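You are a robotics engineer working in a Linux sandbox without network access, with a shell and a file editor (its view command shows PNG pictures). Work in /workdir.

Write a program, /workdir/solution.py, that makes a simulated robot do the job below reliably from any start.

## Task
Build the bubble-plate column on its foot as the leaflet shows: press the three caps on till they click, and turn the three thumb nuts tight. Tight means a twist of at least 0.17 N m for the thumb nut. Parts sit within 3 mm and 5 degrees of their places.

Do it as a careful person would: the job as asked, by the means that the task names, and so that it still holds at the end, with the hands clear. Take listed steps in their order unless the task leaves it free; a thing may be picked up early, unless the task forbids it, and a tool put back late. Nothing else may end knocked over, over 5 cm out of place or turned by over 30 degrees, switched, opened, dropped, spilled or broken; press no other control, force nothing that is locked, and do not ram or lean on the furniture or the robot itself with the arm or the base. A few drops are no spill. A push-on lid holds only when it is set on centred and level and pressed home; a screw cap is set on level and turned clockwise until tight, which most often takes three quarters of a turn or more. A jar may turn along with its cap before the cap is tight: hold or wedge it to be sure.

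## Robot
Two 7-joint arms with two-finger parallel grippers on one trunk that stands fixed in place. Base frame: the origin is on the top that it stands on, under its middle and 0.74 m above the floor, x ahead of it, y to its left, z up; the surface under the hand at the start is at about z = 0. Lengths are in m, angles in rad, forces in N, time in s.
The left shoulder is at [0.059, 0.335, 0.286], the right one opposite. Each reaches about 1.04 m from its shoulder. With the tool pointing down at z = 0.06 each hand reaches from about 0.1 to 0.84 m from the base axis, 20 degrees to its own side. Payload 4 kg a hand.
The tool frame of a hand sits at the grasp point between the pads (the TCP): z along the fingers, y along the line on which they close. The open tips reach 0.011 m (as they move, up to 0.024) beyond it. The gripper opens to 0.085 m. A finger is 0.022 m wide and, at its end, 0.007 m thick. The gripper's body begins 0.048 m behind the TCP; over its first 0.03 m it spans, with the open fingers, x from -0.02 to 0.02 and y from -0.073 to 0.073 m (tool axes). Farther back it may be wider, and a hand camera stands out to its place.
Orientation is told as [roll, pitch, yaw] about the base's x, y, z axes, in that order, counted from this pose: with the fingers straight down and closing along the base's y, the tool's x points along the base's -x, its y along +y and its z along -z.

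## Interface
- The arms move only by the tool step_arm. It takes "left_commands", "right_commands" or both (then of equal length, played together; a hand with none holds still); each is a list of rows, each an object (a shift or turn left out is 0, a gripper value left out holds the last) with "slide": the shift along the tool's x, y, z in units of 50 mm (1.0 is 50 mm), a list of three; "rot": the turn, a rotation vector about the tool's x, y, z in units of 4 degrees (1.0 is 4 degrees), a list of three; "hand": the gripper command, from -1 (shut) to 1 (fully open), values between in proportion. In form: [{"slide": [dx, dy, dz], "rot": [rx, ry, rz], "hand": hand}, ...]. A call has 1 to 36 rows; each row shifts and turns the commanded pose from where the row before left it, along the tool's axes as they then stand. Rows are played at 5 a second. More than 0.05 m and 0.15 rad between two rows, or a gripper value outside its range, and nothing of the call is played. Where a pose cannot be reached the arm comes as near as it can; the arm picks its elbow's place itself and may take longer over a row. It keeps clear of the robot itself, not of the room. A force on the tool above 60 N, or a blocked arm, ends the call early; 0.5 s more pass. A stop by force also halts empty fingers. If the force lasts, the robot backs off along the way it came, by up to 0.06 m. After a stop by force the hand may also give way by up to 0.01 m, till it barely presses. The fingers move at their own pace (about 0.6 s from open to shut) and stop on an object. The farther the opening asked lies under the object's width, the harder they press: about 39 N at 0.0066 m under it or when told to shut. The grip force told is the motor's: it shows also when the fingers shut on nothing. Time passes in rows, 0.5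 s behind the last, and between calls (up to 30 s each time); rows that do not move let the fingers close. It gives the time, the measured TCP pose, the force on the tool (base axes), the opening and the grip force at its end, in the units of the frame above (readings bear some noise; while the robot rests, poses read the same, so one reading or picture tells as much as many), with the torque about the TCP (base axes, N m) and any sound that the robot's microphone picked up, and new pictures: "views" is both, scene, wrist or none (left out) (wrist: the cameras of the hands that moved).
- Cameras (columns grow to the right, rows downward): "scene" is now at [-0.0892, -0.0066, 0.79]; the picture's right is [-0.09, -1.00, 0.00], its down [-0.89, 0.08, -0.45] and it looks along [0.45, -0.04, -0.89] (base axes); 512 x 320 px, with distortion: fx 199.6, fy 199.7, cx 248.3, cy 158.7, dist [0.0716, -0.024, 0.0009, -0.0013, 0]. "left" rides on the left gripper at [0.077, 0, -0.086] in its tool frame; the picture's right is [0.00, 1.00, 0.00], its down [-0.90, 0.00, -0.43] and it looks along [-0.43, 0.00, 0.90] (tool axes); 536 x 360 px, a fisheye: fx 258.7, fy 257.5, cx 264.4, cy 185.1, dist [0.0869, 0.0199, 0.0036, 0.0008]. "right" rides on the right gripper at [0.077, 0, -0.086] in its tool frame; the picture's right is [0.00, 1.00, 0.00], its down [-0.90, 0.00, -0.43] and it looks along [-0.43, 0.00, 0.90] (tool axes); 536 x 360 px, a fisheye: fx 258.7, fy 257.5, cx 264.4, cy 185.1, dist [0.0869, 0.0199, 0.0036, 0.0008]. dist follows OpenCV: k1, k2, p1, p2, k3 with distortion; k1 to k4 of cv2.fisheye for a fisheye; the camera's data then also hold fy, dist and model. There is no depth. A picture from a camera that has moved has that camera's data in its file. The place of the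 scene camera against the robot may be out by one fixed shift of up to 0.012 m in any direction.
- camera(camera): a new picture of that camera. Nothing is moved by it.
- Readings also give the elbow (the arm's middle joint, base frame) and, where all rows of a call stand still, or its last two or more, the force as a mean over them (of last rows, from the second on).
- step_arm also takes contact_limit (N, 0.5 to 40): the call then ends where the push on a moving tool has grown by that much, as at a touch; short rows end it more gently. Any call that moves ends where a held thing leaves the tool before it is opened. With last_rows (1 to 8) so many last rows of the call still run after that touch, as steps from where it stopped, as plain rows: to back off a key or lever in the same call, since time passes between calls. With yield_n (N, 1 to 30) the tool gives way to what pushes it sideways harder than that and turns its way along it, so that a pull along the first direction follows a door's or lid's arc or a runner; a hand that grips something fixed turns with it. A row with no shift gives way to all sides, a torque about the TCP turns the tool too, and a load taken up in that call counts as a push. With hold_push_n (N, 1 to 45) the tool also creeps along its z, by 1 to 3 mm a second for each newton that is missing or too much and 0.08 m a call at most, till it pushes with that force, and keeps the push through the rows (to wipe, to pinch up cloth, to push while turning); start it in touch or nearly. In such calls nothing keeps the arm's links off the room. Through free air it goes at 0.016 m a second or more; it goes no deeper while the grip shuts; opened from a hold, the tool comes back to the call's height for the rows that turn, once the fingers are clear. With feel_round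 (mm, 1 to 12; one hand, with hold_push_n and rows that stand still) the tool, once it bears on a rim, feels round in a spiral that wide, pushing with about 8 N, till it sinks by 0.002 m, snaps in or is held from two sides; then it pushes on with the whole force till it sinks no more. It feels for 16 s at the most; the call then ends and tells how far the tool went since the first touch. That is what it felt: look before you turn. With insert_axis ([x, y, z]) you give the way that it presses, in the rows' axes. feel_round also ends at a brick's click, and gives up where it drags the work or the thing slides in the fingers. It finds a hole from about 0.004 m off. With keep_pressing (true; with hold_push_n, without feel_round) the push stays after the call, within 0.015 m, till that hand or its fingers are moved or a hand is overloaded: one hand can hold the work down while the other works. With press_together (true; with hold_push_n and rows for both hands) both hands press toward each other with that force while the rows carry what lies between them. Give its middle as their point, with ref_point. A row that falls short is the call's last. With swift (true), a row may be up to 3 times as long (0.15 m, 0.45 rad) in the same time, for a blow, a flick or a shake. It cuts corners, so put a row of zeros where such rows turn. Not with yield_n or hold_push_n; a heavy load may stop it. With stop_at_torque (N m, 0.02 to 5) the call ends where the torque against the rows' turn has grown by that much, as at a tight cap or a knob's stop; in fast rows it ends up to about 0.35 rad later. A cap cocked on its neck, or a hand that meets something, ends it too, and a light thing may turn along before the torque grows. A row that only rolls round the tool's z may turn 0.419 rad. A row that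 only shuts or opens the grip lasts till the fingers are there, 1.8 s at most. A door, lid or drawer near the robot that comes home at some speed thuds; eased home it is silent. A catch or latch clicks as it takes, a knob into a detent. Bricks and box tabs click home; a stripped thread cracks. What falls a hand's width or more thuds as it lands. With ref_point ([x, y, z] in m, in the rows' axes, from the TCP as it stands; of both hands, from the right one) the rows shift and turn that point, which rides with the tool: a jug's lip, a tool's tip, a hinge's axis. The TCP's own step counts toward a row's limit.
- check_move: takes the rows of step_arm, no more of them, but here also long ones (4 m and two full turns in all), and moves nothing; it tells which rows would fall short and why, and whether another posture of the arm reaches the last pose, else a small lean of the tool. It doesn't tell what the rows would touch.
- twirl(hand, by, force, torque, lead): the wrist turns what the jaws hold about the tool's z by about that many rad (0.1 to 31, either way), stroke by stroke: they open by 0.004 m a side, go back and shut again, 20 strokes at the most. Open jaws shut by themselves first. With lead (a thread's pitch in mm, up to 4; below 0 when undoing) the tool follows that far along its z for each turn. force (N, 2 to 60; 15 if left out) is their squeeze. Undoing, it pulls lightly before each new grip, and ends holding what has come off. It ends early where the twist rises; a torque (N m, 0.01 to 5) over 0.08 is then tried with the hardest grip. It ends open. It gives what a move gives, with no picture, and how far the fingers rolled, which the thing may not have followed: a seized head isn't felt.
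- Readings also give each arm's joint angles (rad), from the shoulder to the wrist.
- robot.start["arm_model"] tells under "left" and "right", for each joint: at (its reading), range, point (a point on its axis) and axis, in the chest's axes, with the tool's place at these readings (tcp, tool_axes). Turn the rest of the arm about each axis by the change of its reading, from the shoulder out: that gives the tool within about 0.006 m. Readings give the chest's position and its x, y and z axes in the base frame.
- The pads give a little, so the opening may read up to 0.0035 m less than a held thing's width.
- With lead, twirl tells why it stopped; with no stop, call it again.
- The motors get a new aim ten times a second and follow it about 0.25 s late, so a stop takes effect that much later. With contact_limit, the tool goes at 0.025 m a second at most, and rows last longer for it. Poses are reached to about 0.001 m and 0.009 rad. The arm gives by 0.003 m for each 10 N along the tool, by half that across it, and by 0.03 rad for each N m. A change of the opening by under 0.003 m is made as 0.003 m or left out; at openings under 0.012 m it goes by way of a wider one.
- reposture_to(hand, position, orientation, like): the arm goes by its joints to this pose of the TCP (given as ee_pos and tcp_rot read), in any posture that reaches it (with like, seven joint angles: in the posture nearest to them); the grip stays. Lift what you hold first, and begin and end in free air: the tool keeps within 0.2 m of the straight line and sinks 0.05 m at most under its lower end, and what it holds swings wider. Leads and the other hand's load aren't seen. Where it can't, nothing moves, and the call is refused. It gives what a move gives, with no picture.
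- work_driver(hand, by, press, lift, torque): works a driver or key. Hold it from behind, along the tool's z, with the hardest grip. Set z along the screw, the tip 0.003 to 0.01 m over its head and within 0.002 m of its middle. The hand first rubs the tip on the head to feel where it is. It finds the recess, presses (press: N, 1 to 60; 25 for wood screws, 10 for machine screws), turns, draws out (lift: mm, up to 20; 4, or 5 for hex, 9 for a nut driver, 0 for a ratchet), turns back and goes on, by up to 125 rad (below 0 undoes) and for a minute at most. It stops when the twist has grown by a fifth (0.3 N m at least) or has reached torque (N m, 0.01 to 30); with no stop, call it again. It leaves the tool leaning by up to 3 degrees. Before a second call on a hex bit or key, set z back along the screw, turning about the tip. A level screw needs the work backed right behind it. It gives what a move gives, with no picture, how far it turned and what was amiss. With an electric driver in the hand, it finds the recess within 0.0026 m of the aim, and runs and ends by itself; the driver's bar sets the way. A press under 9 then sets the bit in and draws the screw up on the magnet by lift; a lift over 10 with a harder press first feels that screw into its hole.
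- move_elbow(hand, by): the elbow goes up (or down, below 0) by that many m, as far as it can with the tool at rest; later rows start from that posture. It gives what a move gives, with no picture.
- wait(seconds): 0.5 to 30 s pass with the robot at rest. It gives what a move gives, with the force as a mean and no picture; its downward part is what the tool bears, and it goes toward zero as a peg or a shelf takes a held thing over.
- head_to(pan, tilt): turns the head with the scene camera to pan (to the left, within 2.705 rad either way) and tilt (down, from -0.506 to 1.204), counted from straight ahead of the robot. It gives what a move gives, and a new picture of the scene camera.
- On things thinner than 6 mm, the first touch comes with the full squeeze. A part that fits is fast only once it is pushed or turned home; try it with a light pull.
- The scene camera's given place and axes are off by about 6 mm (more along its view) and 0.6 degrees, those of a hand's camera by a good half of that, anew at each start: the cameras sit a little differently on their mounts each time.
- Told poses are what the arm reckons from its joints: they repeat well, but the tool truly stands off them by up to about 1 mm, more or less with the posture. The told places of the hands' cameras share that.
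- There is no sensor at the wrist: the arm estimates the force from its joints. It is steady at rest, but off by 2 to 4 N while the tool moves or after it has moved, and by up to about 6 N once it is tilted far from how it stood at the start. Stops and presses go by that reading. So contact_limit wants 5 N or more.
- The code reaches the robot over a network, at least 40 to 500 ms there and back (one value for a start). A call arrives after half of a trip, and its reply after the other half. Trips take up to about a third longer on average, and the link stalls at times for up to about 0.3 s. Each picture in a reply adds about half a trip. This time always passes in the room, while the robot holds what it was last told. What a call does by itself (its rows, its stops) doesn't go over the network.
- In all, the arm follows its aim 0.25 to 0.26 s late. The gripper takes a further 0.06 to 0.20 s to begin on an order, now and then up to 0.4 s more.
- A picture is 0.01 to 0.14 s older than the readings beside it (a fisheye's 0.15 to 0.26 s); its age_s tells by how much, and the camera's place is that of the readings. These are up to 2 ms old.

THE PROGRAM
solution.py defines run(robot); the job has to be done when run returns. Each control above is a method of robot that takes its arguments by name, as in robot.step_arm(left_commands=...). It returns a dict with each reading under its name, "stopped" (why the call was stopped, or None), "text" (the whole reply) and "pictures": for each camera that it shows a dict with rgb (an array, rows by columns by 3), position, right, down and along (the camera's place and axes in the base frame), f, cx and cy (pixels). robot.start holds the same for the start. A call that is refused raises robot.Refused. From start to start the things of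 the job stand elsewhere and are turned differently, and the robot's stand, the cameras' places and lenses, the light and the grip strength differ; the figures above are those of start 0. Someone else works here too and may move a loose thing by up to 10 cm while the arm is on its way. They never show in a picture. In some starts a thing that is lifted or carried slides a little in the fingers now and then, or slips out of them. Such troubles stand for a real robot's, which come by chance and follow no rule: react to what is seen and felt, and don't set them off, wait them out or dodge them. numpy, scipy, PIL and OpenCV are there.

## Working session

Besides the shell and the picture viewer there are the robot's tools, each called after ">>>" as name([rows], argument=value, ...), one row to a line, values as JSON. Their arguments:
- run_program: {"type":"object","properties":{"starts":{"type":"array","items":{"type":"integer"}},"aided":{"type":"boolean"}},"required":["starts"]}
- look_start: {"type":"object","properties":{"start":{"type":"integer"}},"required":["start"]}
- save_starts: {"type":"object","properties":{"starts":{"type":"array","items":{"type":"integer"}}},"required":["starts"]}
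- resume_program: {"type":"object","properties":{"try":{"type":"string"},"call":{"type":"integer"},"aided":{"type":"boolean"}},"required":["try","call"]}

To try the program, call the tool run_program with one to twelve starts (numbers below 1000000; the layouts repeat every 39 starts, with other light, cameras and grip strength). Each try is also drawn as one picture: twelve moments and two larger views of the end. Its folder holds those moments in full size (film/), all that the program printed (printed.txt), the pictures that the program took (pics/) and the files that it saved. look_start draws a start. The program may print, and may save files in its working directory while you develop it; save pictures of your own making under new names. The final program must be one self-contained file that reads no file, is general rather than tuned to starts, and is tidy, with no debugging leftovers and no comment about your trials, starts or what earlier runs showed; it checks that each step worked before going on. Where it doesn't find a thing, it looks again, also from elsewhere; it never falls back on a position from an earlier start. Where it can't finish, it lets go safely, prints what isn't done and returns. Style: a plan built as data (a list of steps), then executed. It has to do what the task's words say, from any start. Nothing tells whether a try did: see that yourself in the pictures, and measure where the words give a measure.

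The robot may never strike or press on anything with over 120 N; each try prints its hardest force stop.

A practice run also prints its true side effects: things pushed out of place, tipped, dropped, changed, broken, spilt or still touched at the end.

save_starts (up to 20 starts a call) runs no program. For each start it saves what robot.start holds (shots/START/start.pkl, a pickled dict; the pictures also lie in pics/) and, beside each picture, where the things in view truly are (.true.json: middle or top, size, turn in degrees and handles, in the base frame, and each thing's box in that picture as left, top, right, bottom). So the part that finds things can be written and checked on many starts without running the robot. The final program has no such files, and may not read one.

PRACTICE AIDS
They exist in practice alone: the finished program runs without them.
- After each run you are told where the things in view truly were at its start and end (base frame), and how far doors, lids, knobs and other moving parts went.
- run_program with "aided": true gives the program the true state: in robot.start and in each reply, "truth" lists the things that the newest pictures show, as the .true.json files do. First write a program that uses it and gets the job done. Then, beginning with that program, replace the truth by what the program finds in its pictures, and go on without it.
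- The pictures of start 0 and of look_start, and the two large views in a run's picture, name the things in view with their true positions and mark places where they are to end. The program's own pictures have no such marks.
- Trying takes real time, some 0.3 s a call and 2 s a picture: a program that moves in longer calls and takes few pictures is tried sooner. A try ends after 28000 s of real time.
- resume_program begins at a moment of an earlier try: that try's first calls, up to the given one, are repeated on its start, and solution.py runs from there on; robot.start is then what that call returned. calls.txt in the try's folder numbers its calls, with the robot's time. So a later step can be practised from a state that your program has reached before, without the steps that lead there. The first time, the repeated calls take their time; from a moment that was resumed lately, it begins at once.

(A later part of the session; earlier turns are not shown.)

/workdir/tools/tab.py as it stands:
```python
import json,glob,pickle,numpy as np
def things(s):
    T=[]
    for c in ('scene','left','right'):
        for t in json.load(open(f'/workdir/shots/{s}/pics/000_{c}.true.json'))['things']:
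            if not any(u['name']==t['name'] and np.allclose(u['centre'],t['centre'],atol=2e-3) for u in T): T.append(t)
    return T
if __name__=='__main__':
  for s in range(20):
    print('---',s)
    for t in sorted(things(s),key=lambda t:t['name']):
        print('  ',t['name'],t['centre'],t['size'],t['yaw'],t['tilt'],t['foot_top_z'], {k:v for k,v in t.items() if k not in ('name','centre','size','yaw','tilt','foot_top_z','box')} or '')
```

```bash
cd /workdir && tail -n +80 runs/022_start25/solution.py | cut -c1-220; grep -A1 "^twirl" runs/02[012]_start25/printed.txt | grep -v "^--" | sed 's/runs.//; s/_start25.printed.txt//; s/rot.*w 0/ w 0/' | cut -c1-200; grep "^turn\|^free" runs/022_start25/printed.txt | cut -c1-120
```

```text
    R=A(robot,'right'); w=0.024
    for rnd in range(2):
        for a in (120,240,0):
            t=F+pol(0.054,a)
            R.go([*t,0.2],300,w=0.04); R.go([*t,0.128+0.005+tip(w)],step=0.01,contact_limit=6)
            R.last=robot.twirl(hand='right',by=2.5,lead=1.0,torque=0.25); R.rep('twirl',True); R.sync(); 
            R.up(0.05); R.free()
        R.shot('r%d'%rnd)
    t=F+pol(0.054,120)
    R.go([*t,0.2],300,w=0.04); R.go([*t,0.128+0.005+tip(w)],step=0.01,contact_limit=6)
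    for i in range(3):
        R.step([{'rot':[0,0,0.5]}]); print('free',np.degrees(R.last['right_tcp_rot'][2]).round(1),R.last['right_moment'])
    R.grip(0)
    for i in range(14):
        R.step([{'rot':[0,0,0.5]},{},{}]); print('turn',np.degrees(R.last['right_tcp_rot'][2]).round(1),R.last['right_moment'],R.last['right_contact_force'],R.last.get('heard')); nuts(R)
020:twirl t 643.5 p [394.1  -0.3 160.3]  w 0.0355 g 0.1 stop None
020-     {'fingers rolled': 15.533, 'strokes': 6}
020:twirl t 711.4 p [394.7  -0.8 158.4]  w 0.0355 g 0.2 stop None
020-     {'fingers rolled': 13.369, 'strokes': 6}
020:twirl t 813.1 p [313.1  46.8 159. ]  w 0.0369 g 0.1 stop None
020-     {'fingers rolled': 15.359, 'strokes': 6}
020:twirl t 872.9 p [313.9  46.9 155.6]  w 0.0369 g 0.0 stop None
020-     {'fingers rolled': 12.566, 'strokes': 5}
020:twirl t 885.6 p [313.2  46.7 156.6]  w 0.0359 g 0.1 stop None
020-     {'fingers rolled': 0.977, 'strokes': 1}
021:twirl t 918.4 p [313.2  46.8 156.7]  w 0.0359 g 0.0 stop None
021-     {'fingers rolled': 2.496, 'strokes': 2}
021:twirl t 938.4 p [313.2 -46.8 156.9]  w 0.0359 g 0.1 stop None
021-     {'fingers rolled': 2.496, 'strokes': 2}
021:twirl t 958.1 p [394.6  -0.3 157.5]  w 0.0355 g 0.1 stop None
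021-     {'fingers rolled': 2.496, 'strokes': 2}
021:twirl t 978.7 p [313.5  46.7 155. ]  w 0.0355 g 0.1 stop None
021-     {'fingers rolled': 2.496, 'strokes': 2}
021:twirl t 998.8 p [313.4 -46.8 155.7]  w 0.0355 g 0.0 stop None
021-     {'fingers rolled': 2.496, 'strokes': 2}
021:twirl t 1018.6 p [394.5  -0.2 156.7]  w 0.0355 g 0.1 stop None
021-     {'fingers rolled': 2.496, 'strokes': 2}
021:twirl t 1039.3 p [313.4  46.7 158. ]  w 0.0355 g 0.1 stop None
021-     {'fingers rolled': 2.496, 'strokes': 2}
021:twirl t 1059.3 p [312.8 -46.7 155.1]  w 0.0355 g 0.0 stop None
021-     {'fingers rolled': 2.496, 'strokes': 2}
021:twirl t 1079.2 p [394.1  -0.2 155.5]  w 0.0355 g 0.1 stop None
021-     {'fingers rolled': 2.496, 'strokes': 2}
021:twirl t 1107.3 p [313.4  46.9 156.3]  w 0.0369 g 0.1 stop the twist at the wrist rose to the torque asked for
021-     {'fingers rolled': 1.92, 'strokes': 3}
021:twirl t 1135.9 p [313.2 -46.8 154.2]  w 0.0355 g 0.1 stop the twist at the wrist rose to the torque asked for
021-     {'fingers rolled': 2.339, 'strokes': 3}
021:twirl t 1163.3 p [394.3  -0.1 157.5]  w 0.0369 g 0.0 stop the twist at the wrist rose to the torque asked for
021-     {'fingers rolled': 1.553, 'strokes': 3}
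022:twirl t 1182.9 p [313.   46.8 156. ]  w 0.0359 g 0.1 stop the twist at the wrist rose to the torque asked for
022-     {'fingers rolled': 0.017, 'strokes': 2}
022:twirl t 1200.3 p [312.8 -46.3 157.3]  w 0.0369 g 0.0 stop the twist at the wrist rose to the torque asked for
022-     {'fingers rolled': 0.035, 'strokes': 2}
022:twirl t 1217.2 p [393.8   1.  156.5]  w 0.0355 g 0.0 stop the twist at the wrist rose to the torque asked for
022-     {'fingers rolled': 0.017, 'strokes': 2}
022:twirl t 1238.5 p [313.3  46.6 156.7]  w 0.0369 g 0.1 stop the twist at the wrist rose to the torque asked for
022-     {'fingers rolled': 0.785, 'strokes': 2}
022:twirl t 1257.4 p [312.9 -46.9 156.5]  w 0.0369 g 0.0 stop the twist at the wrist rose to the torque asked for
022-     {'fingers rolled': 0.035, 'strokes': 2}
022:twirl t 1274.9 p [393.6   1.2 156.7]  w 0.0369 g 0.1 stop the twist at the wrist rose to the torque asked for
022-     {'fingers rolled': 0.035, 'strokes': 2}
free -62.0 [0.05, -0.14, -0.13]
free -63.8 [-0.04, -0.2, -0.08]
free -65.9 [-0.06, -0.16, -0.13]
turn -67.7 [-0.13, -0.05, 0.06] [-0.9, -0.1, 1.2] None
turn -69.9 [0.15, 0.01, 0.02] [-0.5, -1.6, 1.0] None
turn -72.0 [0.26, -0.24, -0.02] [-0.5, -0.9, -0.5] None
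turn -73.8 [0.11, -0.25, 0.04] [-1.5, -1.2, 1.3] None
turn -75.8 [0.17, -0.38, 0.01] [-1.5, 0.3, 0.1] None
turn -77.8 [0.19, -0.38, 0.16] [-0.8, 0.4, 0.1] None
turn -79.4 [0.18, -0.18, 0.2] [-0.6, -0.3, 0.1] None
turn -81.3 [0.27, -0.34, 0.4] [-0.1, -1.6, -1.0] None
turn -83.3 [0.16, -0.17, 0.3] [0.0, -1.0, -0.8] None
turn -85.5 [0.4, -0.11, 0.22] [-0.4, -2.5, -0.5] None
turn -87.3 [0.26, -0.07, 0.09] [-0.5, -1.1, -0.2] None
turn -89.2 [0.29, -0.32, 0.14] [-0.6, -1.7, -0.5] None
turn -91.5 [0.17, -0.38, 0.17] [-1.0, -1.8, -1.4] None
turn -93.3 [0.0, -0.32, 0.23] [-0.8, -0.3, -0.3] None
```

```bash
cd /workdir && cat > /tmp/t1.py <<'E'
import sys; sys.path.insert(0,'/workdir/tools')
from tab import things
import numpy as np
for s in range(39):
    T=things(s); d={}
    for t in T: d.setdefault(t['name'],[]).append(t)
    f=[t for t in T if 'foot' in t['name'] or 'column' in t['name']]
    p=d.get('bubble plate',[None])[0]; q=d.get('overflow pipe',[None])[0]
    print(s, [(t['centre'][:2],t['yaw']) for t in f], 'plate',p and (p['centre'],p['tilt']),'pipe',q and (q['centre'],q['tilt']), sorted(set(d)-{'bubble plate','overflow pipe','sight glass','red gasket','brass flange','bubble cap','thumb nut','leaflet'}))
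E
python3 /tmp/t1.py
```

```text
0 [] plate ([0.442, 0.277, 0.026], 15) pipe ([0.366, 0.101, 0.032], 0) ['peg block', 'plate rest']
1 [] plate ([0.649, -0.041, 0.027], 0) pipe ([0.835, -0.095, 0.024], 0) []
2 [] plate ([0.445, 0.156, 0.027], 0) pipe ([0.435, 0.372, 0.024], 0) ['peg block', 'plate rest']
3 [] plate ([0.398, 0.258, 0.021], 11) pipe ([0.491, 0.128, 0.024], 0) ['peg block', 'plate rest']
4 [] plate ([0.296, 0.026, 0.014], 4) pipe ([0.279, 0.525, 0.024], 0) ['plate rest']
5 [] plate ([0.372, 0.246, 0.023], 13) pipe ([0.298, 0.085, 0.032], 0) ['peg block', 'plate rest']
6 [] plate ([0.414, 0.333, 0.027], 0) pipe ([0.169, 0.362, 0.024], 0) ['peg block', 'plate rest']
7 [] plate ([0.453, 0.22, 0.021], 11) pipe ([0.349, 0.104, 0.032], 0) ['plate rest']
8 [] plate ([0.34, 0.185, 0.023], 13) pipe ([0.298, 0.385, 0.024], 0) ['peg block', 'plate rest']
9 [] plate ([0.227, 0.104, 0.014], 4) pipe ([0.394, 0.326, 0.03], 0) ['peg block', 'plate rest']
10 [] plate ([0.374, 0.22, 0.023], 10) pipe ([0.381, 0.518, 0.024], 0) ['plate rest']
11 [] plate ([0.454, 0.251, 0.024], 14) pipe ([0.278, 0.224, 0.008], 94) ['peg block', 'plate rest']
12 [] plate ([0.215, 0.06, 0.014], 4) pipe ([0.445, 0.432, 0.024], 0) ['peg block', 'plate rest']
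13 [] plate ([0.36, 0.304, 0.027], 0) pipe ([0.195, 0.262, 0.024], 0) ['peg block', 'plate rest']
14 [] plate ([0.393, 0.194, 0.026], 16) pipe ([0.385, 0.412, 0.024], 0) ['peg block', 'plate rest']
15 [] plate ([0.327, 0.141, 0.027], 0) pipe ([0.229, 0.051, 0.024], 0) ['peg block', 'plate rest']
16 [] plate ([0.209, 0.453, 0.009], 0) pipe ([0.238, 0.167, 0.024], 0) ['plate rest']
17 [] plate ([0.464, 0.292, 0.027], 0) pipe ([0.475, 0.159, 0.024], 0) ['peg block', 'plate rest']
18 [] plate ([0.431, 0.159, 0.025], 14) pipe ([0.475, 0.322, 0.024], 0) ['peg block', 'plate rest']
19 [] plate ([0.464, 0.176, 0.027], 0) pipe ([0.175, 0.164, 0.024], 0) ['peg block', 'plate rest']
20 [] plate ([0.395, 0.281, 0.027], 0) pipe ([0.247, 0.193, 0.024], 0) ['peg block', 'plate rest']
21 [] plate ([0.306, 0.054, 0.024], 13) pipe ([0.374, 0.243, 0.024], 0) ['plate rest']
22 [] plate ([0.251, 0.227, 0.025], 9) pipe ([0.387, 0.402, 0.024], 0) ['peg block', 'plate rest']
23 [] plate ([0.309, 0.231, 0.025], 15) pipe ([0.169, 0.198, 0.024], 0) ['peg block', 'plate rest']
24 [] plate ([0.31, 0.297, 0.027], 0) pipe ([0.418, 0.182, 0.024], 0) ['peg block', 'plate rest']
25 [] plate ([0.359, 0.15, 0.027], 0) pipe ([0.244, 0.279, 0.024], 0) ['peg block', 'plate rest']
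26 [] plate ([0.38, 0.185, 0.023], 13) pipe ([0.341, 0.334, 0.024], 0) ['plate rest']
27 [] plate ([0.412, 0.124, 0.023], 13) pipe ([0.44, 0.277, 0.024], 0) ['peg block', 'plate rest']
28 [] plate ([0.363, 0.255, 0.027], 0) pipe ([0.515, 0.223, 0.024], 0) ['peg block', 'plate rest']
29 [] plate ([0.382, 0.249, 0.027], 0) pipe ([0.463, 0.415, 0.024], 0) ['peg block', 'plate rest']
30 [] plate ([0.426, 0.127, 0.009], 0) pipe ([0.163, 0.18, 0.024], 0) ['plate rest']
31 [] plate ([0.451, 0.135, 0.024], 14) pipe ([0.438, -0.009, 0.024], 0) ['peg block', 'plate rest']
32 [] plate ([0.453, 0.141, 0.024], 14) pipe ([0.227, 0.212, 0.024], 0) ['peg block', 'plate rest']
33 [] plate ([0.197, 0.303, 0.009], 0) pipe ([0.429, 0.366, 0.024], 0) ['peg block', 'plate rest']
34 [] plate ([0.372, 0.139, 0.027], 0) pipe ([0.179, 0.194, 0.024], 0) ['peg block', 'plate rest']
35 [] plate ([0.297, 0.29, 0.027], 0) pipe ([0.142, 0.391, 0.024], 0) ['peg block', 'plate rest']
36 [] plate ([0.331, 0.084, 0.026], 16) pipe ([0.28, 0.239, 0.024], 0) ['peg block', 'plate rest']
37 [] plate ([0.393, 0.257, 0.021], 11) pipe ([0.437, 0.41, 0.024], 0) ['peg block', 'plate rest']
38 [] plate ([0.177, 0.09, 0.014], 4) pipe ([0.403, 0.332, 0.024], 0) ['plate rest']
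```

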